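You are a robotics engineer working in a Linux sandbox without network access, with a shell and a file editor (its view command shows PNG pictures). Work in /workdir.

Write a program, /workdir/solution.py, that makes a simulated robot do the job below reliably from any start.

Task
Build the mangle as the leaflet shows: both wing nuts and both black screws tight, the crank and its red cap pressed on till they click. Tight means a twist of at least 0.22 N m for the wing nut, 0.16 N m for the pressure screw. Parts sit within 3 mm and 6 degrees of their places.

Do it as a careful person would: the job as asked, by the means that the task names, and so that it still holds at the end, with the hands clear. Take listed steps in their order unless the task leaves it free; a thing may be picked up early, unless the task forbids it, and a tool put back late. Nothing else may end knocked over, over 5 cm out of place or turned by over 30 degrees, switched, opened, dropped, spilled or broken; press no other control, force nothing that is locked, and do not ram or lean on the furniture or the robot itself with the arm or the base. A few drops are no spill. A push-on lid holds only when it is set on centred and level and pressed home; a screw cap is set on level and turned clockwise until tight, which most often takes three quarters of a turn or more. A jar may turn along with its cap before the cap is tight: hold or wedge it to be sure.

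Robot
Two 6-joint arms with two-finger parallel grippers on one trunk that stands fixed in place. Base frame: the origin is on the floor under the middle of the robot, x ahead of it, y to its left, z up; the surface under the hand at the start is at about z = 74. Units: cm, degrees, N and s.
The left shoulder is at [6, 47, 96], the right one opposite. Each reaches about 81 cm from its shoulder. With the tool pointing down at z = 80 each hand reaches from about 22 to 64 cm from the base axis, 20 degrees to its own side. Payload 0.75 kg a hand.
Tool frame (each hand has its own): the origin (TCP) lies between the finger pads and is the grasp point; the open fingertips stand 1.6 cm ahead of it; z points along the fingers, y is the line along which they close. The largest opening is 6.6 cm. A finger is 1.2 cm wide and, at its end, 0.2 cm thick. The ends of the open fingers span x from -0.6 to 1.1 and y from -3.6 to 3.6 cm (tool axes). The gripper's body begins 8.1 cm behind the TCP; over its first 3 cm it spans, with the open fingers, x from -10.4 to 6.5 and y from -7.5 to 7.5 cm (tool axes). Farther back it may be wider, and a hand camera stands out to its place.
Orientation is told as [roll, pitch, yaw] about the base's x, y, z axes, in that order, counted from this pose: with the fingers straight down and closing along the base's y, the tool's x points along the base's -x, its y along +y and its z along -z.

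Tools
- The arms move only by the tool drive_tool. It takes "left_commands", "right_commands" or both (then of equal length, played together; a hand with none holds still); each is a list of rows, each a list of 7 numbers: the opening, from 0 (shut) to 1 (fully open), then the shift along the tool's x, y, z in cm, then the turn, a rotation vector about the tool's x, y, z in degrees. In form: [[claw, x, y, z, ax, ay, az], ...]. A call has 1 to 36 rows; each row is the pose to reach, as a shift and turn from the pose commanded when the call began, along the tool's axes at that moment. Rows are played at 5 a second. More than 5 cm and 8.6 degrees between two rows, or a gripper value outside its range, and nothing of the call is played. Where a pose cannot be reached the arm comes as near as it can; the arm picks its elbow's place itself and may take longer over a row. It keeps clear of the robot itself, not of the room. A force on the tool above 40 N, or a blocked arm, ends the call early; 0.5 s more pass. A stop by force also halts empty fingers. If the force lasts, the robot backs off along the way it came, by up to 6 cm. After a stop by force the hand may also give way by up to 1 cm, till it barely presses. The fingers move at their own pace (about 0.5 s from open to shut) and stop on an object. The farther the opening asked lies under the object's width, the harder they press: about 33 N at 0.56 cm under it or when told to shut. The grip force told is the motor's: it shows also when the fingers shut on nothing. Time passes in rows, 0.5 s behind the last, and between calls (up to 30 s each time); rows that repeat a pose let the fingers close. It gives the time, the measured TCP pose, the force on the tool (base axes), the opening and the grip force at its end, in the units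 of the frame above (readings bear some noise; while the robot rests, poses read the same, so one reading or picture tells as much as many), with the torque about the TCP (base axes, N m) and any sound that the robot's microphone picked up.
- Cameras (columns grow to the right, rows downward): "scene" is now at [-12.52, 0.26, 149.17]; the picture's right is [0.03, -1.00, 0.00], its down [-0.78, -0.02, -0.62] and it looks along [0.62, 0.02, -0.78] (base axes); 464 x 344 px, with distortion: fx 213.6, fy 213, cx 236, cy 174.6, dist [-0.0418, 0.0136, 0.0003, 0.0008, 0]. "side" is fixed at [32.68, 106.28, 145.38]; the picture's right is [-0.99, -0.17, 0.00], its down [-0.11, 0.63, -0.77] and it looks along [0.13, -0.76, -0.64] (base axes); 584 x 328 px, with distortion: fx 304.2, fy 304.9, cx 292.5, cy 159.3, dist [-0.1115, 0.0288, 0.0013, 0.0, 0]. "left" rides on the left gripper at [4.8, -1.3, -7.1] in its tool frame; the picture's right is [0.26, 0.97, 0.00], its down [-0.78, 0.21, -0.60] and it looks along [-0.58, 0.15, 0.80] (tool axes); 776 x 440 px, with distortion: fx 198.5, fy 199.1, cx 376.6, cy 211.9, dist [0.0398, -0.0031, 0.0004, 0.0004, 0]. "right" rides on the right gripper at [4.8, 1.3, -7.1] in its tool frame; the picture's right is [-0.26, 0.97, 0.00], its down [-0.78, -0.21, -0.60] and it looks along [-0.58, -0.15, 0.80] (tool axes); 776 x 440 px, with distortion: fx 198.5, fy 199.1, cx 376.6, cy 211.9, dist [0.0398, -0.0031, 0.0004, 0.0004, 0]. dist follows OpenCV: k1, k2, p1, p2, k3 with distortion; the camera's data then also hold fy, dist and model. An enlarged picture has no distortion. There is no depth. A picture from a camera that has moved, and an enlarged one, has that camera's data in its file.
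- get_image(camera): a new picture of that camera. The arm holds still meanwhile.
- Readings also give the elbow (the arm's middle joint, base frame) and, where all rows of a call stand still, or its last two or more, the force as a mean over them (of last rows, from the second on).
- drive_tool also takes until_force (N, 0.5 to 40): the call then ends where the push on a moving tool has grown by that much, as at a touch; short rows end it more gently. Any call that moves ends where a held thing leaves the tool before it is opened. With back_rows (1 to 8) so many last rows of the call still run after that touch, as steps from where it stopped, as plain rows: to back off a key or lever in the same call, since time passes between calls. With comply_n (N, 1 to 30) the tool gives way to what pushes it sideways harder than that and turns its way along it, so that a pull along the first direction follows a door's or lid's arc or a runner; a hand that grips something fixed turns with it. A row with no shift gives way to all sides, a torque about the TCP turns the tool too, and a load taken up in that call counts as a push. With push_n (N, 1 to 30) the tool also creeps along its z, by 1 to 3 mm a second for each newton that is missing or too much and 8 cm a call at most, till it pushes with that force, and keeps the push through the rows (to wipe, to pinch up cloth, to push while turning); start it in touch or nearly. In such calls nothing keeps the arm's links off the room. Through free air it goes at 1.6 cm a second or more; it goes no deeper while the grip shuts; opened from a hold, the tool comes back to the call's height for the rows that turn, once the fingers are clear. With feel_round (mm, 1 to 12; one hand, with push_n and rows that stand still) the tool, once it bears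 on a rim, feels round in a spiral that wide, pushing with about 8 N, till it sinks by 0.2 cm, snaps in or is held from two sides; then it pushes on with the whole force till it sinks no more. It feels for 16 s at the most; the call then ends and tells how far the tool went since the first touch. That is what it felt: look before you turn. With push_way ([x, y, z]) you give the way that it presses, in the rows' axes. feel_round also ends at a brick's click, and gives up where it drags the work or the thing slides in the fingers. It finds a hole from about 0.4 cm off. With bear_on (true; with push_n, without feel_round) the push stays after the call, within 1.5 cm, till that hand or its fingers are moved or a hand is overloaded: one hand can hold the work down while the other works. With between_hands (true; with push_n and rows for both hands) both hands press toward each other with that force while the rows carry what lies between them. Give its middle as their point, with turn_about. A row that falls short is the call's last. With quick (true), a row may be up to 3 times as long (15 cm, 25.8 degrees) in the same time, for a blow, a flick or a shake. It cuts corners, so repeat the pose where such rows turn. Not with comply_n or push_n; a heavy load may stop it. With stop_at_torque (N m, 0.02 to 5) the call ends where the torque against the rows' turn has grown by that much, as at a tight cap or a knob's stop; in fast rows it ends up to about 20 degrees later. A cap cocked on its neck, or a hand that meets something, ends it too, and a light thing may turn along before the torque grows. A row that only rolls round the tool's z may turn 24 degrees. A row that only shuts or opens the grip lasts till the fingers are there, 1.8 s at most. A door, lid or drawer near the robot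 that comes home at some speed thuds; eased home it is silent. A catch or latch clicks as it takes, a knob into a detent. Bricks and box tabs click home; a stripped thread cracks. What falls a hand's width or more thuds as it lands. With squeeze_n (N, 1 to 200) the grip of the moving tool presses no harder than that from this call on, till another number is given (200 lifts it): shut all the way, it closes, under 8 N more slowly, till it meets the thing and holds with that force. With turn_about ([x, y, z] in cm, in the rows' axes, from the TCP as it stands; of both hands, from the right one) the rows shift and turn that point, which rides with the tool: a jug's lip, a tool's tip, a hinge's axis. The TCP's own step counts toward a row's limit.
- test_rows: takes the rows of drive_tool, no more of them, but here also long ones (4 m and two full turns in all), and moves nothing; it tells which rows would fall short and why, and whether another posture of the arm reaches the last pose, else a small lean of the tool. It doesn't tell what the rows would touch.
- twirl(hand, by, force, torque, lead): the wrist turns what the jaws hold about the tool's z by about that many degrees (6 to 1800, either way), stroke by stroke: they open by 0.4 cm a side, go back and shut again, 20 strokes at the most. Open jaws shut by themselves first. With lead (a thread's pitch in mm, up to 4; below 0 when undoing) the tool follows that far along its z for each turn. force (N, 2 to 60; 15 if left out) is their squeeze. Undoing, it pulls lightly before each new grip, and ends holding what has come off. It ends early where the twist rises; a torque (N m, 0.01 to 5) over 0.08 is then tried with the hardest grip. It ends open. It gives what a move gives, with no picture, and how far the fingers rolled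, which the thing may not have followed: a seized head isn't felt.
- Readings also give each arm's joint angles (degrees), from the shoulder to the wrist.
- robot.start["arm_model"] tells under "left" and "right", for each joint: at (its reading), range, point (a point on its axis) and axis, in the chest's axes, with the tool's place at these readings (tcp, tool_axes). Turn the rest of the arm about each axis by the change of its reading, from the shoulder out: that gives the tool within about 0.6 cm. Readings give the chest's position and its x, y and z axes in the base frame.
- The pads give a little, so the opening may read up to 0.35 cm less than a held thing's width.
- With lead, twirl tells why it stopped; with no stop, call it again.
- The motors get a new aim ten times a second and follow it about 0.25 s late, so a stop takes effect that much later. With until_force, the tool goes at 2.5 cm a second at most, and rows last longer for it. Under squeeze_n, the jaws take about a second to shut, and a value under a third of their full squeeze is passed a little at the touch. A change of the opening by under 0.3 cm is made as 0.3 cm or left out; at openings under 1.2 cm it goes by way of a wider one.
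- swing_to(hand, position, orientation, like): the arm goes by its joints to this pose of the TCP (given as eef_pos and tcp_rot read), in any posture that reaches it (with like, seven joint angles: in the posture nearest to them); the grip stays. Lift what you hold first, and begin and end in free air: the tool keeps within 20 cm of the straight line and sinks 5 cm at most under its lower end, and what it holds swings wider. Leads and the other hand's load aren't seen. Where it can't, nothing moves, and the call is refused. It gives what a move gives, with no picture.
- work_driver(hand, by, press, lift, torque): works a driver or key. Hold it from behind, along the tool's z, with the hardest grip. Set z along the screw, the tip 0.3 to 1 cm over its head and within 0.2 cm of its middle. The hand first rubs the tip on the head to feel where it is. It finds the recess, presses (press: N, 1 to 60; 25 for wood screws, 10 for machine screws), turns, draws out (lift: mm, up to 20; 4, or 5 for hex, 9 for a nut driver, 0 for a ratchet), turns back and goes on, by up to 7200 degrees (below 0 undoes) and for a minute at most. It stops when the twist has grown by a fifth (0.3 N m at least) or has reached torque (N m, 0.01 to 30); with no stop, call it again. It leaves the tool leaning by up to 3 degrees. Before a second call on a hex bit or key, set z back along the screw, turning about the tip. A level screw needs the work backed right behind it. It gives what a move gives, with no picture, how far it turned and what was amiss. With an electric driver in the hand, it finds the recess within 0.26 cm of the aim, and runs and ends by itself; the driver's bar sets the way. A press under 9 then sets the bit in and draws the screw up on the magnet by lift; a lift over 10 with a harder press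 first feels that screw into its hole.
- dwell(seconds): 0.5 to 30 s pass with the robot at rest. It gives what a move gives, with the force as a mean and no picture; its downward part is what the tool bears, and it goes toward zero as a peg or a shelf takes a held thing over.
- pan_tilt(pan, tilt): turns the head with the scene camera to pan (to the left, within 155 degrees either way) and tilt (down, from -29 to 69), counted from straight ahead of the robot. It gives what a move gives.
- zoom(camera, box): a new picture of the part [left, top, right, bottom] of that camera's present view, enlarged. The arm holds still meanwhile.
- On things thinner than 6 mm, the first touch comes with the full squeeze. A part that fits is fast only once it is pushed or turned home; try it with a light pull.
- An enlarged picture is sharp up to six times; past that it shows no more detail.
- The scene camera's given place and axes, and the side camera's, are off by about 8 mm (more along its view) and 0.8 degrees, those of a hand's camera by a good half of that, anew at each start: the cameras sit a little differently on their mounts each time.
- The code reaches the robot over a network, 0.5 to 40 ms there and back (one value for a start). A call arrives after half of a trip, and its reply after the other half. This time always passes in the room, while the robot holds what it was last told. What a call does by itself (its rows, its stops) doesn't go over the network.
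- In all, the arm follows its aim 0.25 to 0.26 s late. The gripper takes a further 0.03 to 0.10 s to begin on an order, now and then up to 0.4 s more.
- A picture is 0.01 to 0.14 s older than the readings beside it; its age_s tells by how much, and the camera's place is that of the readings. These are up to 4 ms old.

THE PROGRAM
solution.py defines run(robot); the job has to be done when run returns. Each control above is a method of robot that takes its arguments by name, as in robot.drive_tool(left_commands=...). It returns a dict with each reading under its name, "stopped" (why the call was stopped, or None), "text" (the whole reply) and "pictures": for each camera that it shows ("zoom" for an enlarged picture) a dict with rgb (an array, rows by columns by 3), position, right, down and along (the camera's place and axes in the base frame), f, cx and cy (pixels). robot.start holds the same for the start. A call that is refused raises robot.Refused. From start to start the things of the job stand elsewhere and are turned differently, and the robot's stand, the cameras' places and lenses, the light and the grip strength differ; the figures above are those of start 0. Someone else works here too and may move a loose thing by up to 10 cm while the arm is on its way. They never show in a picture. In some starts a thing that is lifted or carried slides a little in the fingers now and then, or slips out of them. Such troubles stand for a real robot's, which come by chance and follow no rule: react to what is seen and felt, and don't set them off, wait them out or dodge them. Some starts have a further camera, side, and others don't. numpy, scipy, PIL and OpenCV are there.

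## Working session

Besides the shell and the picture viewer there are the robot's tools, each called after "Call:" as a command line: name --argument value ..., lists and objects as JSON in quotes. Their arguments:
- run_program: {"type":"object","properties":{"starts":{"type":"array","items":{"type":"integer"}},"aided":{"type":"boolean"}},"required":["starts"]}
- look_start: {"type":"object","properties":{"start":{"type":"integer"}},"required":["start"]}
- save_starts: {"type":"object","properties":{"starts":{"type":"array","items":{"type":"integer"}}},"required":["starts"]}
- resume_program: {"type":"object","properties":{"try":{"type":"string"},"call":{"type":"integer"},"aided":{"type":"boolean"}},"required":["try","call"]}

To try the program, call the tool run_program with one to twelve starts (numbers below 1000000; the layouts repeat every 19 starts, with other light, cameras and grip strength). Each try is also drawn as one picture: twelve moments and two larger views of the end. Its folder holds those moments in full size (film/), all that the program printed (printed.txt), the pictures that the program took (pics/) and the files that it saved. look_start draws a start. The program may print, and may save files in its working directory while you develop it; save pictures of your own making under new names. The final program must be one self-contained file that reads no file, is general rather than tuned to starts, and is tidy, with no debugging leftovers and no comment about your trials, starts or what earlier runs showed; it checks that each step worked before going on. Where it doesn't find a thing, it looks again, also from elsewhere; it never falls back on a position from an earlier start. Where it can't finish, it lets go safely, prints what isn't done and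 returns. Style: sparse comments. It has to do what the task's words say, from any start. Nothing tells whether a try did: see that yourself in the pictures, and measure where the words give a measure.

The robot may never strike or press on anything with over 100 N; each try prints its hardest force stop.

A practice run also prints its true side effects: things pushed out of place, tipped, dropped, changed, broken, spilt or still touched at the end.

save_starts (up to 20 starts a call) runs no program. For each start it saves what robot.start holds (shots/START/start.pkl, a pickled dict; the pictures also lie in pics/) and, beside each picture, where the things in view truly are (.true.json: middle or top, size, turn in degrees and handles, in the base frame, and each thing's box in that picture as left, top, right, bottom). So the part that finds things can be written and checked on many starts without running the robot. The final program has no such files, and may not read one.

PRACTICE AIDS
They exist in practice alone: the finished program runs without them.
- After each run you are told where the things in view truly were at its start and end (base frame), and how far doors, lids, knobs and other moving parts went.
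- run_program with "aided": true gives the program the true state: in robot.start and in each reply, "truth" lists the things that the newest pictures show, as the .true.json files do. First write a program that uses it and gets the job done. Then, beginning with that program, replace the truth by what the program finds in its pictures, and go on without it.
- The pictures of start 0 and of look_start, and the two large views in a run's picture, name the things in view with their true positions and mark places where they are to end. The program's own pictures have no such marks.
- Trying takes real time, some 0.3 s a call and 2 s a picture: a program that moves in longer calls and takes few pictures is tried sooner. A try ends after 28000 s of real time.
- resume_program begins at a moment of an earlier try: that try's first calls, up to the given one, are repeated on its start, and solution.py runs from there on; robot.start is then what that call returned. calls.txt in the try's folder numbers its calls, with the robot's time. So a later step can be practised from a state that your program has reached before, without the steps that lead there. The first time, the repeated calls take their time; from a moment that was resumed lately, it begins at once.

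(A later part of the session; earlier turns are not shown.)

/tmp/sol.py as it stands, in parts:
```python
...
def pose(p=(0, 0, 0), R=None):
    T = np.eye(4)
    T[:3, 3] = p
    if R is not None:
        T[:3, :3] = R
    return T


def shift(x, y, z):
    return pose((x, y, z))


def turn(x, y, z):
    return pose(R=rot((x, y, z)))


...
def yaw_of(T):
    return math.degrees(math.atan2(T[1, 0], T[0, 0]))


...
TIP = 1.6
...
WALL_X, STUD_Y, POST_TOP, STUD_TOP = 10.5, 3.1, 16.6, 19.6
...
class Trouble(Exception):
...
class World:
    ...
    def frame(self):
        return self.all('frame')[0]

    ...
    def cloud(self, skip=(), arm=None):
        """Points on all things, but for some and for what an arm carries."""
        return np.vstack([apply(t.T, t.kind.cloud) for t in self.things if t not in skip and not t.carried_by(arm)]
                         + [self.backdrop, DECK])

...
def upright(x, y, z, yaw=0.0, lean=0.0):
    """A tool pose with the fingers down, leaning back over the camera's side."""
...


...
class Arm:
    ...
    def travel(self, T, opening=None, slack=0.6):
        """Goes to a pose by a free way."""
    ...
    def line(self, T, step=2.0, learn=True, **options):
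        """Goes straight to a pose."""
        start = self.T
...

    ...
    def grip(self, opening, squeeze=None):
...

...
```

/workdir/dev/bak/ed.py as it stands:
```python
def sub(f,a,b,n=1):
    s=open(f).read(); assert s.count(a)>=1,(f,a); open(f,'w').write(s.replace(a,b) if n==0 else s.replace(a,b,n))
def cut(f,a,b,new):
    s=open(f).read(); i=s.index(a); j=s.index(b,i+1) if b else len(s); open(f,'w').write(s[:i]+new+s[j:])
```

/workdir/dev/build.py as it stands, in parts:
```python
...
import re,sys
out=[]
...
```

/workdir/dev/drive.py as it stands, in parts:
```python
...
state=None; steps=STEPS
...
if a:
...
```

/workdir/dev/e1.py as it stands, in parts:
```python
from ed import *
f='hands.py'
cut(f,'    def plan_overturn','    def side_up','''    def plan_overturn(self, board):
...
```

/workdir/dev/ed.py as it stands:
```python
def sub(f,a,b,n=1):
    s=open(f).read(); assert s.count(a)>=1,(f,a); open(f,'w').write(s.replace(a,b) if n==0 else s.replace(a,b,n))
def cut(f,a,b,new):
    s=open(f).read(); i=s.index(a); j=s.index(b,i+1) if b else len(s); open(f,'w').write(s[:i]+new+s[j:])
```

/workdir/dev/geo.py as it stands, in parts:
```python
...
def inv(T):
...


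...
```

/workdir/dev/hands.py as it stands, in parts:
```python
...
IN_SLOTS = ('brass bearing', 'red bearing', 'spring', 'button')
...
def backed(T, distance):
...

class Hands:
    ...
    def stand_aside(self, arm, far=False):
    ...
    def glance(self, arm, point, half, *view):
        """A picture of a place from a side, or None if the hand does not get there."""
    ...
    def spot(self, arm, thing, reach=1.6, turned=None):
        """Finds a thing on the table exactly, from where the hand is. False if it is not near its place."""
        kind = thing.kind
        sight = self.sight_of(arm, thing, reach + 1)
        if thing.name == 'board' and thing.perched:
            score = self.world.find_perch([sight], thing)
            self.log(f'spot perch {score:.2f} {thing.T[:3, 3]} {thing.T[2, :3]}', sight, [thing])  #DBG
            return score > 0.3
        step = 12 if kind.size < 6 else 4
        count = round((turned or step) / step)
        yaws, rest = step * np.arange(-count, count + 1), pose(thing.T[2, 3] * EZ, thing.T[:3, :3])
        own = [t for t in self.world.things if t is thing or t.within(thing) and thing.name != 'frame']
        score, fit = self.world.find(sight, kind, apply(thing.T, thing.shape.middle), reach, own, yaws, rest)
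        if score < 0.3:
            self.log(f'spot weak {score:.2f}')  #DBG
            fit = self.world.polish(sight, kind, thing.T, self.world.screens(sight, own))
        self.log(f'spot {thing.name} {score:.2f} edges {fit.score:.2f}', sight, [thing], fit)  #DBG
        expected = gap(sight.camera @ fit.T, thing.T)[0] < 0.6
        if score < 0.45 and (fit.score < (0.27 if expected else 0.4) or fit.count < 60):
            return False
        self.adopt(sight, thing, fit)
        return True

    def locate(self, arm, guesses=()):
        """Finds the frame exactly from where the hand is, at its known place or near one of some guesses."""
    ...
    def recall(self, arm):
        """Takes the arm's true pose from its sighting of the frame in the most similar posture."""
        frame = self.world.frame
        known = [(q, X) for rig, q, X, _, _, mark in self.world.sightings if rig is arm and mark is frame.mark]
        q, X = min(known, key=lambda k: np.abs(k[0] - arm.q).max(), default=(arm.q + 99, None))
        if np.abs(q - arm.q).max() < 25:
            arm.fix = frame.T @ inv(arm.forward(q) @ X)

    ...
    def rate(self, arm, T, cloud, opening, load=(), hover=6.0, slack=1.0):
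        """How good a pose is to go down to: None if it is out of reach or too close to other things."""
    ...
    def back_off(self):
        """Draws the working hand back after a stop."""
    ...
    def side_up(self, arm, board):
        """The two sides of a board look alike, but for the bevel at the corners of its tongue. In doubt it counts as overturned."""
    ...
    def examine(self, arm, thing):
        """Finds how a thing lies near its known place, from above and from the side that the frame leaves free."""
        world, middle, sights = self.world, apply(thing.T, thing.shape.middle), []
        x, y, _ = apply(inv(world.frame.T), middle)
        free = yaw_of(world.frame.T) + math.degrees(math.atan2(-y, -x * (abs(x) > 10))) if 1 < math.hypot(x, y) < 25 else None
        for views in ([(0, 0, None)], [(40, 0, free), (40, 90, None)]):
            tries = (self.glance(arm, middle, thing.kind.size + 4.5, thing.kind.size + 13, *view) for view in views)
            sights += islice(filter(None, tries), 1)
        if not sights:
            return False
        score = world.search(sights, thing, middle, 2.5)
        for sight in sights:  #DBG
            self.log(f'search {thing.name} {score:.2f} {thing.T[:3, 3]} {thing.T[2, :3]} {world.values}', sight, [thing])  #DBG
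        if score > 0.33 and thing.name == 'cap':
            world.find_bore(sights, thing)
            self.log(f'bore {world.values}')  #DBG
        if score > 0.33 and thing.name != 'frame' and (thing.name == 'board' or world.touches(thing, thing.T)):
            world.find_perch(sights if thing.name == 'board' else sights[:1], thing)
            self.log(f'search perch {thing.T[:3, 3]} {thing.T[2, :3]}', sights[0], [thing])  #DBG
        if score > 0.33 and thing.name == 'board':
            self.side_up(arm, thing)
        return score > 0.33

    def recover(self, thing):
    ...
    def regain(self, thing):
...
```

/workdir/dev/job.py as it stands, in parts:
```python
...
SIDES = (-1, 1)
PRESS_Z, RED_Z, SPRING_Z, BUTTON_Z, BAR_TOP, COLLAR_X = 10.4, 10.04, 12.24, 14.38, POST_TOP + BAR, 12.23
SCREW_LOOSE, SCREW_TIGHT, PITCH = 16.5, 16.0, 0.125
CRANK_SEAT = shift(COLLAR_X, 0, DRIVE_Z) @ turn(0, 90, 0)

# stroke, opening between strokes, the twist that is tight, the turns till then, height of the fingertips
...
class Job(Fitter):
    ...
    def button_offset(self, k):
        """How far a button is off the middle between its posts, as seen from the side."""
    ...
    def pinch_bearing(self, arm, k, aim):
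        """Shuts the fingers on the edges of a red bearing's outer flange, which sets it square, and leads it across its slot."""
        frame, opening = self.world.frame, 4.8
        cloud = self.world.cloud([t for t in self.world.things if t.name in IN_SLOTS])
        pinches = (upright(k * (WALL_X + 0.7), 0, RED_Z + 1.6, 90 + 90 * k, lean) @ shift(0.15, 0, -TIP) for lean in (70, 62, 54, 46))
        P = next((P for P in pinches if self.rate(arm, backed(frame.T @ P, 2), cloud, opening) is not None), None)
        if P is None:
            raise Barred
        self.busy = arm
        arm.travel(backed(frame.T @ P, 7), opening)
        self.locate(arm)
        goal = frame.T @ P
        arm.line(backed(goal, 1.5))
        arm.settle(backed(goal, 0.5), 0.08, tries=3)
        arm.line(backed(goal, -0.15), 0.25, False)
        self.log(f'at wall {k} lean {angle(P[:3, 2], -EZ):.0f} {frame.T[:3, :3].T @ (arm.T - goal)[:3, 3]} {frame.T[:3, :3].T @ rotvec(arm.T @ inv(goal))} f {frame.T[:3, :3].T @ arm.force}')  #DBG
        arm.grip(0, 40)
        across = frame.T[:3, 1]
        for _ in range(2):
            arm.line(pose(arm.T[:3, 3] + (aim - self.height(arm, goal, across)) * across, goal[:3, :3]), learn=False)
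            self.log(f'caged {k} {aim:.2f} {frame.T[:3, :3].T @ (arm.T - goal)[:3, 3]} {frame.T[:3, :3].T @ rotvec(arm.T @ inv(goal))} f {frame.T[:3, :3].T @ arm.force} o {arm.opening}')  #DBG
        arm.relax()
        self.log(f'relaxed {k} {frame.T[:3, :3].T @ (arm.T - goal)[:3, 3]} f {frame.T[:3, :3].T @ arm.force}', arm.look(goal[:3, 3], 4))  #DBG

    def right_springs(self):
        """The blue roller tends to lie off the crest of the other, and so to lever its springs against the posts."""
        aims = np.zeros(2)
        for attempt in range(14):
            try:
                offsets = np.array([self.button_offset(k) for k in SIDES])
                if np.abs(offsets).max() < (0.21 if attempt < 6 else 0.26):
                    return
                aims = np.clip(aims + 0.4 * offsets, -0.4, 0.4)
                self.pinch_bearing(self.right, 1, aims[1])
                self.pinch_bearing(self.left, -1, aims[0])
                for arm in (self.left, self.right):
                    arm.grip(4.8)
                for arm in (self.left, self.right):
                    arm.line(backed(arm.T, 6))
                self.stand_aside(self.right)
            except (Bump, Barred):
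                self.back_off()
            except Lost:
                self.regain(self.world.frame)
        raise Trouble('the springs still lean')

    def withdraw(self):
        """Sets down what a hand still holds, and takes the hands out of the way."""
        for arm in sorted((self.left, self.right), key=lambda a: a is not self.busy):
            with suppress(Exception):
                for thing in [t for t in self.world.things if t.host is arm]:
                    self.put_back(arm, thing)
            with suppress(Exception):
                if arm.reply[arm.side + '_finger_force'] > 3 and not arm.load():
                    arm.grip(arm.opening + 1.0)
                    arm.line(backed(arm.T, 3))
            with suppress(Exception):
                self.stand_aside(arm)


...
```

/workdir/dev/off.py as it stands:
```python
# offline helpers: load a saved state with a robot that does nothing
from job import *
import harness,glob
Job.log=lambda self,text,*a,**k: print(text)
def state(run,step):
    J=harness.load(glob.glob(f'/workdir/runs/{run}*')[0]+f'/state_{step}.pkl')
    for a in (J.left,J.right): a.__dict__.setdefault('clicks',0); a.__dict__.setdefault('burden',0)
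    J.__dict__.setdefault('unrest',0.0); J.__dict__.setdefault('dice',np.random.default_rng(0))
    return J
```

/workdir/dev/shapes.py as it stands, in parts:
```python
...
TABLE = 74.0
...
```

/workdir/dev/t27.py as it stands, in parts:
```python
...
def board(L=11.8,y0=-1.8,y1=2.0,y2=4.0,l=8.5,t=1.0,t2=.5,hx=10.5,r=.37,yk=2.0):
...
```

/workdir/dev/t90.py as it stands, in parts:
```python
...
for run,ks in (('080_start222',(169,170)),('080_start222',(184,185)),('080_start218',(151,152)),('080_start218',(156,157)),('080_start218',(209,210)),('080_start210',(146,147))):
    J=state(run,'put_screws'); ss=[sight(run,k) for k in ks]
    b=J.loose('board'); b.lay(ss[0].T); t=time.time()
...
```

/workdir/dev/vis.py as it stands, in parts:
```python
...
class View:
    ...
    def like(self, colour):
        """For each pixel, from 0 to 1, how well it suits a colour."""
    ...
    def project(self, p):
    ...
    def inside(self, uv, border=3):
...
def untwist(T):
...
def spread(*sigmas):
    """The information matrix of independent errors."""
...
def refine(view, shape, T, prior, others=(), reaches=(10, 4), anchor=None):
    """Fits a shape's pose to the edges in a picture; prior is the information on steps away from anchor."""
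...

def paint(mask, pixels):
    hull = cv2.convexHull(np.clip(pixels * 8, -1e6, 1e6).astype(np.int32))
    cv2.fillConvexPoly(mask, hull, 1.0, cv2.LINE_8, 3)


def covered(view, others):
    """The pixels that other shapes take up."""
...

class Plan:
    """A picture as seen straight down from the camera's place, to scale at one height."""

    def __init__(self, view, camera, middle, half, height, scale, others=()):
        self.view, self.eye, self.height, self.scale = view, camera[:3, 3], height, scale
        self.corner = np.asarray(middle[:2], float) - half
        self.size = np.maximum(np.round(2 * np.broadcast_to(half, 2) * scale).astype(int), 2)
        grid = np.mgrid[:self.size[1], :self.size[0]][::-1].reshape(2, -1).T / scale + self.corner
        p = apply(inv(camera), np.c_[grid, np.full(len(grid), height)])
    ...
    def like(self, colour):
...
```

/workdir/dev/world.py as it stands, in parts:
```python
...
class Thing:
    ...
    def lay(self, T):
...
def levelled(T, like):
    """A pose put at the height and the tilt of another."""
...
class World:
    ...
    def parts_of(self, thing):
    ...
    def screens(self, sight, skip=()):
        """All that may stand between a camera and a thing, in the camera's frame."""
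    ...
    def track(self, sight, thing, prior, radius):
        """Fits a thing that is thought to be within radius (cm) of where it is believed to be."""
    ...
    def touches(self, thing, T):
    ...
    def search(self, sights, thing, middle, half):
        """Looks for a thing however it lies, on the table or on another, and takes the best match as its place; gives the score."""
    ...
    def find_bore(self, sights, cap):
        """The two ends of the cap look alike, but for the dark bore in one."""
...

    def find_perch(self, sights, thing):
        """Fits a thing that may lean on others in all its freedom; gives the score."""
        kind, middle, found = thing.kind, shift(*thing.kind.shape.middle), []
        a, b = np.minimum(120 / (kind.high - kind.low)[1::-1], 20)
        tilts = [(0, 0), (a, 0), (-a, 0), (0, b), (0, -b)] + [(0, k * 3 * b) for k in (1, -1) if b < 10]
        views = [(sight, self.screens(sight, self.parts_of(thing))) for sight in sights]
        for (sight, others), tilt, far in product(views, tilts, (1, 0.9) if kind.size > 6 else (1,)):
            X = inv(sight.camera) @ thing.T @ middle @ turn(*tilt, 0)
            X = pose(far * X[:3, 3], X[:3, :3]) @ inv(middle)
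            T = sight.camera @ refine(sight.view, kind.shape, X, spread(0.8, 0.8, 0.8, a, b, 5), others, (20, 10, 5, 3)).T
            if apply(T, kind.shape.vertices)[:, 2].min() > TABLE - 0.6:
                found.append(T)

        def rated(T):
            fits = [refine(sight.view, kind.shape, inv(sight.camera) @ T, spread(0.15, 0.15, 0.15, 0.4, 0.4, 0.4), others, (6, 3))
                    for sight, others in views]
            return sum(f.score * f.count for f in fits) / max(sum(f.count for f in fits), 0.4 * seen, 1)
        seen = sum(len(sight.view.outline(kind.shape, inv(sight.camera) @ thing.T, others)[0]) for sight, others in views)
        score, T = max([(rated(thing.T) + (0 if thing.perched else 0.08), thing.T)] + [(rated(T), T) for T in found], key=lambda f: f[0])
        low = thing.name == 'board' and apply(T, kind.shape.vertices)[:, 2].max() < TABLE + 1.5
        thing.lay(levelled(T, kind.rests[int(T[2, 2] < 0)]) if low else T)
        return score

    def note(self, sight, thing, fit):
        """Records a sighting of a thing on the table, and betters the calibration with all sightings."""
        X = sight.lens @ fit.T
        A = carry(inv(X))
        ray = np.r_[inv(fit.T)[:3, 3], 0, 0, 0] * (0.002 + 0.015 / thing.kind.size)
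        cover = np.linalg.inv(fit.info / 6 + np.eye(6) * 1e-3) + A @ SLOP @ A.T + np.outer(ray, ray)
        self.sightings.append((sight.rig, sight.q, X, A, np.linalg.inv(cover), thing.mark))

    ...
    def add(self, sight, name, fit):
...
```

View /workdir/pics/a.png

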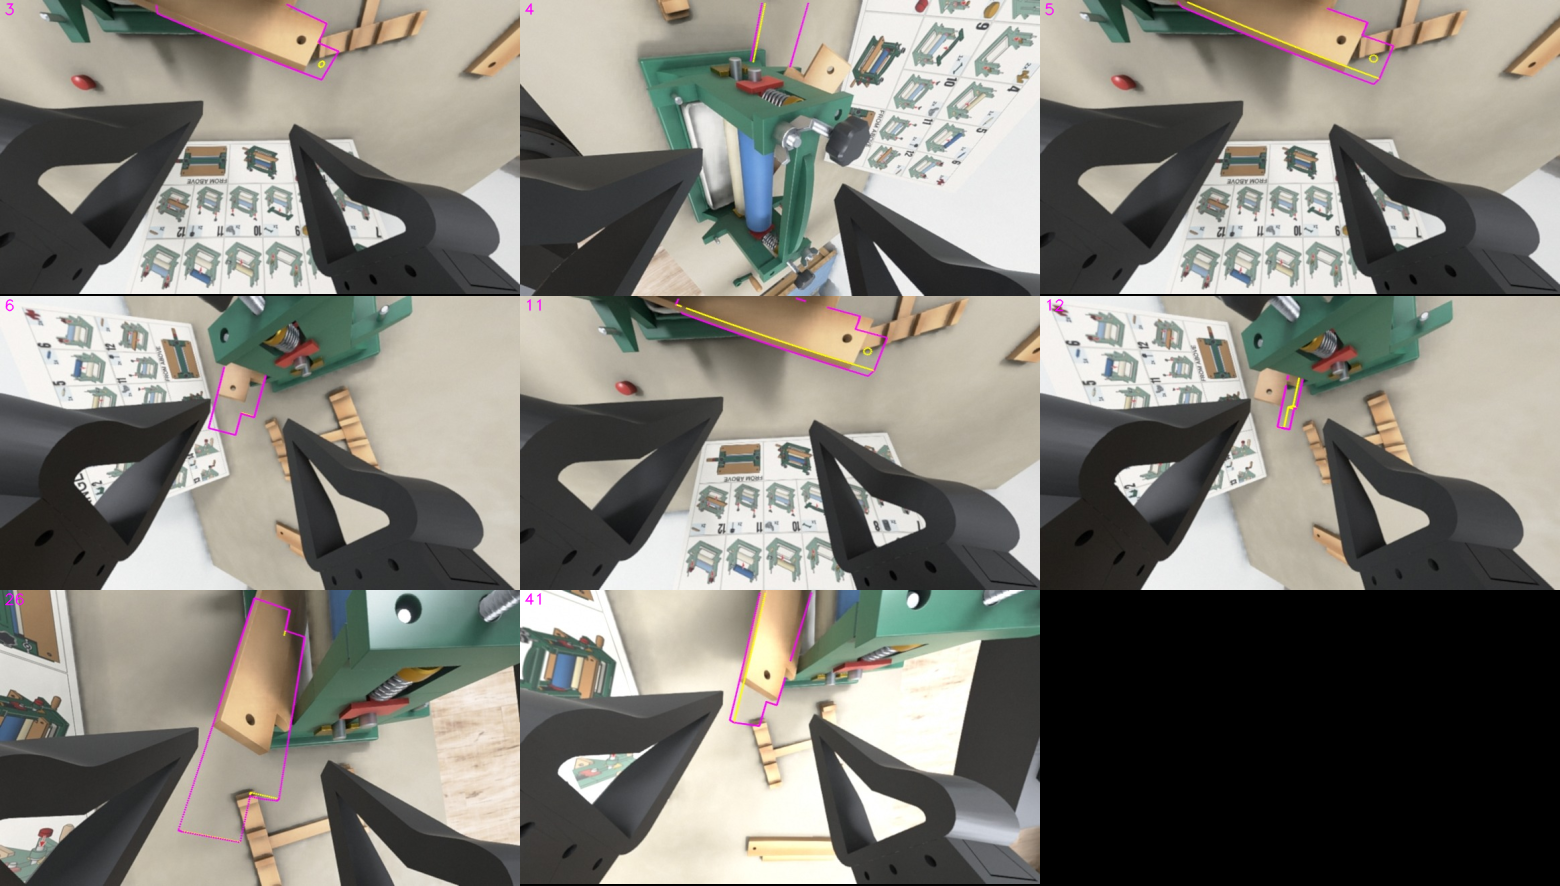

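```bash
cd /workdir/dev; cat > /tmp/e.py <<'EOF'
from ed import *
sub('vis.py','''def paint(mask, pixels):
    hull = cv2.convexHull(np.clip(pixels * 8, -1e6, 1e6).astype(np.int32))
    cv2.fillConvexPoly(mask, hull, 1.0, cv2.LINE_8, 3)
''','''def paint(mask, pixels, value=1.0):
    hull = cv2.convexHull(np.clip(pixels * 8, -1e6, 1e6).astype(np.int32))
    cv2.fillConvexPoly(mask, hull, float(value), cv2.LINE_8, 3)
''')
sub('vis.py','''class Plan:''','''def depths(view, others):
    """For each pixel, about how far off the nearest of some shapes is."""
    found = np.full((view.h, view.w), 999, np.float32)
    for p in sorted((apply(T, solid) for shape, T in others for solid in shape.solids), key=lambda p: -p[:, 2].mean()):
        if (p[:, 2] > 0.3).any():
            paint(found, view.project(p), p[:, 2].mean())
    return found


class Plan:''')
cut('world.py','    def find_perch(self, sights, thing):','    def note(self','''    def match_board(self, sights, board):
        """Poses, at any tilt, in which a board covers the unexplained wood in some pictures and little else."""
        x, y = np.mgrid[-11.3:11.4:1.26, -1.3:3.6:1.2].reshape(2, -1)
        points = np.c_[x, y, np.full(len(x), 0.48)][(np.abs(x) < 8.5) | (y < 2)] - board.shape.middle
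        maps, dice = [], np.random.default_rng(0)
        for sight in sights:
            others = self.screens(sight, [board])
            known = cv2.dilate(covered(sight.view, [o for o in others if 'wood' in o[0].colours]), np.ones((9, 9)))
            gain = cv2.GaussianBlur(2 * sight.view.like('wood') - 1, (0, 0), 2)
            maps.append((sight.view, inv(sight.camera), np.where(known > 0, np.minimum(gain, 0), gain), depths(sight.view, others)))

        def rated(states):
            R = Rotation.from_euler('ZYX', states[:, 3:], degrees=True).as_matrix()
            p = points @ R.transpose(0, 2, 1) + states[:, None, :3]
            total = -20 * np.maximum(TABLE - p[..., 2].min(1), 0)
            for view, back, gain, depth in maps:
                c = apply(back, p.reshape(-1, 3))
                uv = view.project(c)
                seen = view.inside(uv, 1) & (c[:, 2] > 3)
                u, v = (uv * seen[:, None]).astype(int).T
                value = gain[v, u] * seen * ((gain[v, u] > 0) | (c[:, 2] < depth[v, u] + 1))
                facing = np.abs(((p - inv(back)[:3, 3]) * R[:, None, :, 2]).sum(2)).ravel() / np.linalg.norm(c, axis=1)
                total += (value * (facing + 0.15) * 600 / (c ** 2).sum(1)).reshape(len(p), -1).sum(1)
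            return total
        x, y, _ = apply(board.T, board.shape.middle)
        found = []
        for side in range(4):
            low = (x - 8, y - 8, TABLE + 0.5, yaw_of(board.T) + 180 * side - 35, -45, -80)
            states = dice.uniform(low, np.add(low, (16, 16, 11, 70, 90, 160)), (2500, 6))
            for size in np.geomspace(1.5, 0.12, 14):
                states = states[np.argsort(-rated(states))[:50]]
                states = np.vstack([states, np.repeat(states, 10, 0) + size * dice.normal(0, (1, 1, 1, 4, 5, 12), (500, 6))])
            found.append(pose(states[0, :3], Rotation.from_euler('ZYX', states[0, 3:], degrees=True).as_matrix()) @ pose(-board.shape.middle))
        return found

    def find_perch(self, sights, thing):
        """Fits a thing that may lean on others in all its freedom; gives the score."""
        kind, middle = thing.kind, shift(*thing.kind.shape.middle)
        a, b = np.minimum(120 / (kind.high - kind.low)[1::-1], 20)
        views = [(sight, self.screens(sight, self.parts_of(thing))) for sight in sights]
        starts = [thing.T @ middle @ turn(*tilt, 0) @ inv(middle) for tilt in ((0, 0), (a, 0), (-a, 0), (0, b), (0, -b))]
        if thing.name == 'board':
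            starts = starts[:1] + self.match_board(sights, thing)
        found = [sight.camera @ refine(sight.view, kind.shape, inv(sight.camera) @ T, spread(0.8, 0.8, 0.8, a, b, 5), others, (20, 10, 5, 3)).T
                 for (sight, others), T in product(views, starts)]
        found = [thing.T] + [T for T in found if apply(T, kind.shape.vertices)[:, 2].min() > TABLE - 0.6]
        fits = [[refine(sight.view, kind.shape, inv(sight.camera) @ T, spread(0.15, 0.15, 0.15, 0.4, 0.4, 0.4), others, (6, 3))
                 for sight, others in views] for T in found]
        counts = np.array([sum(f.count for f in row) for row in fits])
        scores = np.array([sum(f.score * f.count for f in row) for row in fits]) / np.maximum(counts, 0.6 * counts.max() + 1)
        scores[0] += 0 if thing.perched else 0.08
        T = found[scores.argmax()]
        low = thing.name == 'board' and apply(T, kind.shape.vertices)[:, 2].max() < TABLE + 1.5
        thing.lay(levelled(T, kind.rests[int(T[2, 2] < 0)]) if low else T)
        return scores.max()

''')
cut('hands.py',"            score = self.world.find_perch([sight], thing)","        step = 12 if kind.size < 6 else 4","""            fit = self.world.track(sight, thing, spread(0.3, 0.3, 0.3, 2, 1, 1), 0.4)
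            self.log(f'spot perch {fit.score:.2f} n {fit.count} {untwist(inv(thing.T) @ sight.camera @ fit.T)}', sight, [thing], fit)  #DBG
            if fit.score > 0.45 and fit.count > 100:
                thing.lay(sight.camera @ fit.T)
            return fit.score > 0.3 or fit.count < 100
""")
cut('hands.py',"        for views in ([(0, 0, None)], [(40, 0, free), (40, 90, None)]):","        return score > 0.33\n","""        board = thing.name == 'board'
        for views in [[(0, 0, None)], [(40, 0, free), (40, 90, None)]] + [[(5, 80, None)], [(5, -80, None)]] * board:
            tries = (self.glance(arm, middle, thing.kind.size + 4.5 + 4 * board, thing.kind.size + 13 + 3 * board, *view) for view in views)
            sights += islice(filter(None, tries), 1)
        if not sights:
            return False
        score = world.search(sights[::2] if board else sights, thing, middle, 2.5)
        for sight in sights:  #DBG
            self.log(f'search {thing.name} {score:.2f} {thing.T[:3, 3]} {thing.T[2, :3]} {world.values}', sight, [thing])  #DBG
        if score > 0.33 and thing.name == 'cap':
            world.find_bore(sights, thing)
            self.log(f'bore {world.values}')  #DBG
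        if board:
            score = world.find_perch(sights, thing)
            self.log(f'search perch {score:.2f} {thing.T[:3, 3]} {thing.T[2, :3]}', sights[0], [thing])  #DBG
            if score > 0.33:
                self.side_up(arm, thing)
        elif score > 0.33 and thing.name != 'frame' and world.touches(thing, thing.T):
            world.find_perch(sights[:1], thing)
            self.log(f'search perch {thing.T[:3, 3]} {thing.T[2, :3]}', sights[0], [thing])  #DBG
""")
EOF
PYTHONPATH=. python /tmp/e.py; sed -i "s/^for run,ks in .*/for run,ks in (('083',(3,4)),('083',(3,4,26,41)),('083',(9,10,6)),('080_start222',(169,170)),('080_start218',(156,157)),('080_start210',(146,147))):/; s/J=state(run,/J=state('080_start222' if run=='083' else run,/" t90.py; python t90.py
```

```text
083 (3, 4) 0.39 [49.33 26.58 82.66] [-0.43  0.78  0.45] True 1.9
None 0.0
083 (3, 4, 26, 41) 0.72 [47.48 24.07 80.9 ] [ 0.35 -0.53  0.77] True 4.3
('left', array([-10.33,   0.05,   0.05]), 5.57, array([34.  , 49.5 , 74.97]), 39.067983644484094) 2.5
way out [-0.98 -1.23 -3.19 -0.63 -3.28 -0.56 -4.7  -0.6 ]
7
083 (9, 10, 6) 0.71 [47.4  24.03 81.14] [ 0.33 -0.53  0.78] True 3.1
('left', array([-10.35,   0.03,   0.01]), 5.57, array([34.  , 49.5 , 74.97]), 46.11374029190743) 2.4
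way out [-0.99 -1.28 -2.45 -0.65 -3.22 -0.58 -3.69 -0.62]
7
080_start222 (169, 170) 0.88 [50.25 23.04 78.68] [ 0.03 -0.1   0.99] True 1.9
('left', array([-10.3 ,   0.1 ,   0.12]), 5.57, array([58.  , 40.5 , 74.97]), 5.608768141676173) 1.1
way out [-0.97 -1.28 -1.54 -0.4  -2.11 -0.44 -2.62]
5
080_start218 (156, 157) 0.78 [55.63 51.83 76.27] [ 0.1  -0.23  0.97] True 2.0
('left', array([2.5 , 1.1 , 0.12]), 6.6, array([34.  , 46.5 , 74.97]), 13.23470407391758) 0.8
2
080_start210 (146, 147) 0.88 [46.58 68.02 74.49] [0. 0. 1.] False 2.2
('left', array([-2.5 ,  1.1 ,  0.12]), 6.6, array([46.  , 67.5 , 74.97]), 0.0) 1.0
2
```

View /workdir/pics/a.png

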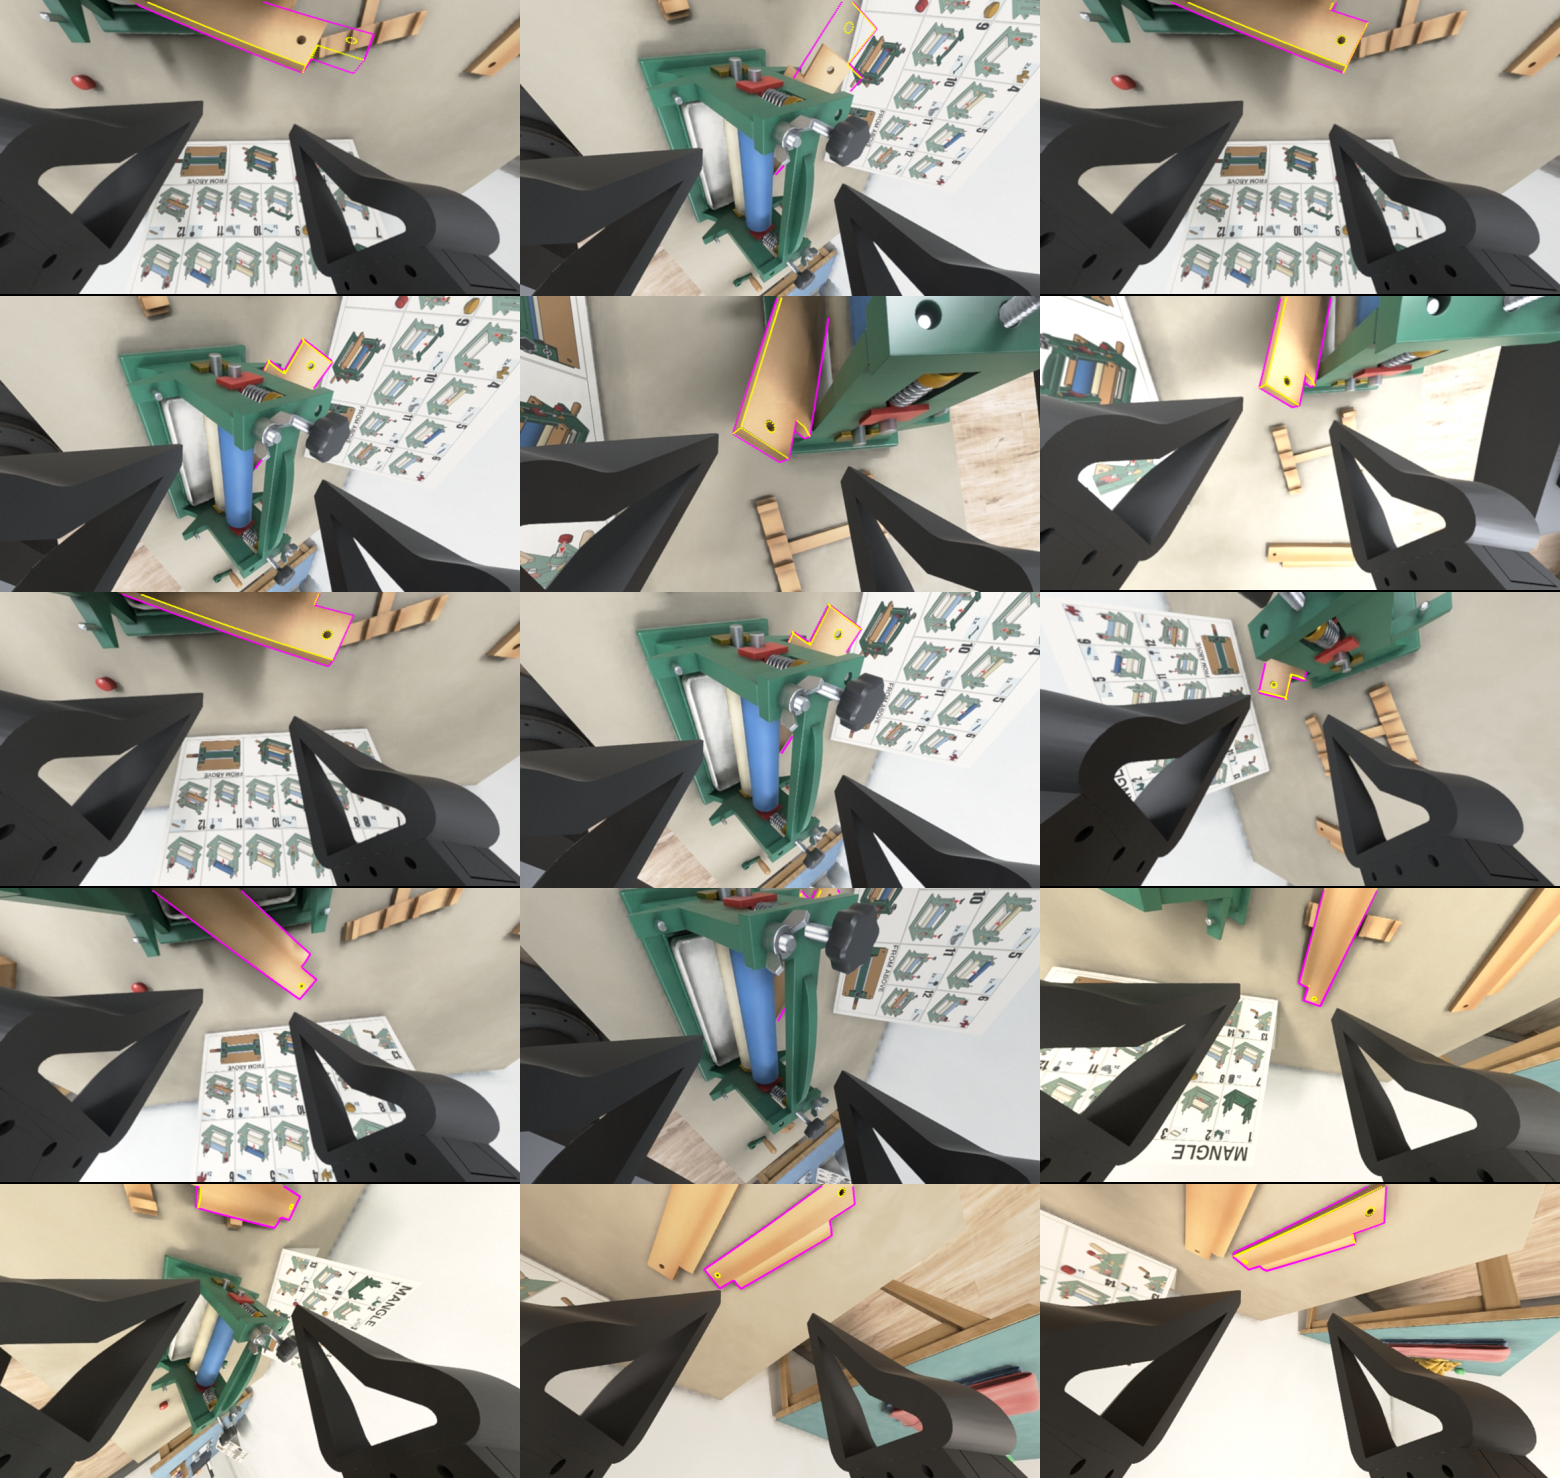

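```bash
cd /workdir/dev; cat > /tmp/e.py <<'EOF'
from ed import *
sub('hands.py',"""            if score > 0.33:
                self.side_up(arm, thing)
        elif score > 0.33 and thing.name != 'frame'""","""            if score > 0.45:
                self.side_up(arm, thing)
            return score > 0.45
        if score > 0.33 and thing.name != 'frame'""")
cut('job.py',"    def right_springs(self):","    def withdraw(self):",'''    def square_bearings(self, aims):
        """Both red bearings are held at once, since one end of the roller swings out as the other is led in."""
        holding = []
        try:
            for arm, k, aim in ((self.right, 1, aims[1]), (self.left, -1, aims[0])):
                self.pinch_bearing(arm, k, aim)
                holding.append(arm)
        finally:
            for arm in holding:
                arm.grip(PINCH_OPENING)
            for arm in holding:
                arm.line(backed(arm.T, 6))
            if holding:
                self.stand_aside(self.right)

    def right_springs(self):
        """The blue roller tends to lie off the crest of the other, and so to lever its springs against the posts."""
        aims = np.zeros(2)
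        for attempt in range(16):
            try:
                offsets = np.array([self.button_offset(k) for k in SIDES])
                if np.abs(offsets).max() < (0.21 if attempt < 6 else 0.26):
                    return
                aims = np.clip(aims + 0.4 * offsets, -0.5, 0.5)
                self.square_bearings(aims)
            except (Bump, Barred):
                self.back_off()
            except Lost:
                self.regain(self.world.frame)
        raise Trouble('the springs still lean')

''')
sub('job.py',"        frame, opening = self.world.frame, 4.8\n","        frame = self.world.frame\n")
sub('job.py',"backed(frame.T @ P, 2), cloud, opening) is not None), None)","backed(frame.T @ P, 2), cloud, PINCH_OPENING) is not None), None)")
sub('job.py',"        arm.travel(backed(frame.T @ P, 7), opening)\n        self.locate(arm)\n        goal = frame.T @ P\n","        arm.travel(backed(frame.T @ P, 7), PINCH_OPENING)\n        self.locate(arm)\n        goal = frame.T @ P\n")
sub('job.py',"SCREW_LOOSE, SCREW_TIGHT, PITCH = 16.5, 16.0, 0.125\n","SCREW_LOOSE, SCREW_TIGHT, PITCH = 16.5, 16.0, 0.125\nPINCH_OPENING = 4.8\n")
sub('job.py',"for lean in (70, 62, 54, 46))","for lean in (70, 62, 54, 46, 38))")
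EOF
PYTHONPATH=. python /tmp/e.py; sed -n '/def pinch_bearing/,/def square_b/p' job.py | grep -v DBG; python build.py /tmp/sol.py; python -m pyflakes /tmp/sol.py 2>&1 | head; cat > t91.py <<'EOF'
from off import *
import os
for d in sorted(glob.glob('/workdir/runs/0[78]*')):
    if not os.path.exists(d+'/state_put_cap.pkl'): continue
    try: J=state(d.split('/')[-1],'put_cap')
    except Exception as e: continue
    F=J.world.frame; cloud=J.world.cloud([t for t in J.world.things if t.name in IN_SLOTS]); out=[]
    for arm,k in ((J.left,-1),(J.right,1)):
        out.append([lean for lean in (70,62,54,46,38) if J.rate(arm,backed(F.T@upright(k*(WALL_X+0.7),0,RED_Z+1.6,90+90*k,lean)@shift(.15,0,-TIP),2),cloud,4.8) is not None])
    print(d[14:],F.T[:2,3].round(),round(yaw_of(F.T)),out)
EOF
python t91.py; python drive.py 080_start222 put_screws
```

```text
    def pinch_bearing(self, arm, k, aim):
        """Shuts the fingers on the edges of a red bearing's outer flange, which sets it square, and leads it across its slot."""
        frame = self.world.frame
        cloud = self.world.cloud([t for t in self.world.things if t.name in IN_SLOTS])
        pinches = (upright(k * (WALL_X + 0.7), 0, RED_Z + 1.6, 90 + 90 * k, lean) @ shift(0.15, 0, -TIP) for lean in (70, 62, 54, 46, 38))
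        P = next((P for P in pinches if self.rate(arm, backed(frame.T @ P, 2), cloud, PINCH_OPENING) is not None), None)
        if P is None:
            raise Barred
        self.busy = arm
        arm.travel(backed(frame.T @ P, 7), PINCH_OPENING)
        self.locate(arm)
        goal = frame.T @ P
        arm.line(backed(goal, 1.5))
        arm.settle(backed(goal, 0.5), 0.08, tries=3)
        arm.line(backed(goal, -0.15), 0.25, False)
        arm.grip(0, 40)
        across = frame.T[:3, 1]
        for _ in range(2):
            arm.line(pose(arm.T[:3, 3] + (aim - self.height(arm, goal, across)) * across, goal[:3, :3]), learn=False)
        arm.relax()

    def square_bearings(self, aims):
3169 lines
python3.13: No module named pyflakes
072_start20 [41. 21.] -95 [[70, 62, 54, 46, 38], [70, 62, 54, 46, 38]]
072_start23 [38. 22.] -93 [[70, 62, 54, 46, 38], [70, 62, 54, 46, 38]]
074_start25 [39. 20.] -91 [[70, 62, 54, 46, 38], [70, 62, 54, 46, 38]]
074_start27 [43. 25.] -97 [[70, 62, 54, 46, 38], [70, 62, 54, 46, 38]]
074_start32 [36. 17.] -97 [[70, 62, 54, 46, 38], [62, 54, 46, 38]]
074_start43 [35. 14.] -94 [[70, 62, 54, 46, 38], [70, 62, 54, 46, 38]]
076_start35 [43. 23.] -97 [[70, 62, 54, 46, 38], [70, 62, 54, 46, 38]]
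076_start36 [41. 33.] -99 [[70, 62, 54, 46, 38], [70, 62, 54]]
076_start37 [43. 21.] -97 [[70, 62, 54, 46, 38], [70, 62, 54, 46, 38]]
076_start48 [43. 20.] -104 [[70, 62, 54, 46, 38], [62, 54, 46, 38]]
076_start52 [42. 30.] -97 [[70, 62, 54, 46, 38], [70, 62, 54]]
076_start59 [41. 21.] -92 [[70, 62, 54, 46, 38], [70, 62, 54, 46, 38]]
076_start71 [45. 28.] -104 [[70, 62, 54, 46, 38], [70, 62, 54, 46]]
079_start195 [37. 16.] -90 [[70, 62, 54, 46, 38], [70, 62, 54, 46, 38]]
079_start196 [42. 21.] -95 [[70, 62, 54, 46, 38], [70, 62, 54, 46, 38]]
079_start198 [47. 26.] -101 [[70, 62, 54, 46, 38], [70, 62, 54, 46]]
079_start201 [36. 35.] -99 [[70, 62, 54, 46, 38], [62, 54]]
079_start207 [36. 35.] -95 [[70, 62, 54, 46, 38], [70, 62, 54]]
080_start210 [40. 20.] -92 [[70, 62, 54, 46, 38], [70, 62, 54, 46, 38]]
080_start212 [37. 17.] -102 [[70, 62, 54, 46, 38], [54, 46, 38]]
080_start216 [36. 15.] -96 [[70, 62, 54, 46, 38], [62, 54, 46, 38]]
080_start221 [34. 12.] -91 [[70, 62, 54, 46, 38], [70, 62, 54, 46, 38]]
080_start223 [38. 32.] -91 [[70, 62, 54, 46, 38], [70, 62, 54]]
080_start222 949
```

Call:
resume_program --try "080_start222" --call 949

```text
start 222: the program ran to its end; ended at 1810 s after 300 calls; force stops 0; side effects: none; picture: runs/084_start222/film.png
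truly, at the start (base frame, cm): mangle frame middle [55.3, 22.0, 83.8], turned -95.0 degrees; drip pan middle [63.6, -11.1, 75.0], turned -104.0 degrees; drive roller middle [47.7, 40.7, 76.8], turned -85.0 degrees; pressure roller middle [45.7, 48.2, 76.8], turned -85.0 degrees; top bar middle [33.5, 18.9, 75.3], turned -86.0 degrees; brass bearing middle [44.7, -9.8, 75.1], turned -103.0 degrees; sliding bearing middle [38.0, 2.1, 75.7], turned -74.0 degrees; coil spring middle [38.8, -8.1, 75.4], turned -82.0 degrees; spring button middle [29.7, -11.6, 74.7], turned -76.0 degrees; feed board middle [49.9, 57.2, 74.5], turned -1.0 degrees; brass bearing middle [32.5, -4.3, 75.1], turned -105.0 degrees; sliding bearing middle [39.1, -2.6, 75.7], turned -92.0 degrees; coil spring middle [52.0, -7.9, 75.4], turned -56.0 degrees; spring button middle [35.9, -15.1, 74.7], turned -93.0 degrees; feed board middle [48.4, 68.5, 74.5], turned -17.0 degrees; wing nut middle [60.0, 5.3, 75.0], turned 5.0 degrees
truly, at the end (base frame, cm): mangle frame middle [41.6, 21.7, 83.8], turned -95.0 degrees; drip pan middle [41.6, 21.8, 76.6], turned -95.0 degrees; drive roller middle [41.7, 20.5, 80.4], turned 175.0 degrees; pressure roller middle [41.6, 21.9, 84.3], turned 176.0 degrees; top bar middle [41.7, 21.7, 91.9], turned -95.0 degrees; brass bearing middle [40.8, 11.3, 79.7], turned 85.0 degrees; sliding bearing middle [42.5, 32.2, 85.6], turned -95.0 degrees; coil spring middle [42.5, 32.2, 87.5], turned -32.0 degrees; spring button middle [42.5, 32.2, 89.0], turned -22.0 degrees; feed board middle [47.4, 21.3, 81.7], turned 85.0 degrees; brass bearing middle [42.6, 32.3, 79.7], turned -95.0 degrees; sliding bearing middle [40.8, 11.3, 85.6], turned -93.0 degrees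; coil spring middle [40.8, 11.2, 87.5], turned 32.0 degrees; spring button middle [40.8, 11.2, 89.0], turned -37.0 degrees; feed board middle [36.0, 22.2, 81.7], turned -95.0 degrees; wing nut middle [43.8, 11.0, 92.8], turned 33.0 degrees
 1410 s  The board has slipped from the fingers.
 1506 s  The crank has slipped from the fingers.
real 649 cpu 32 MB 231
```

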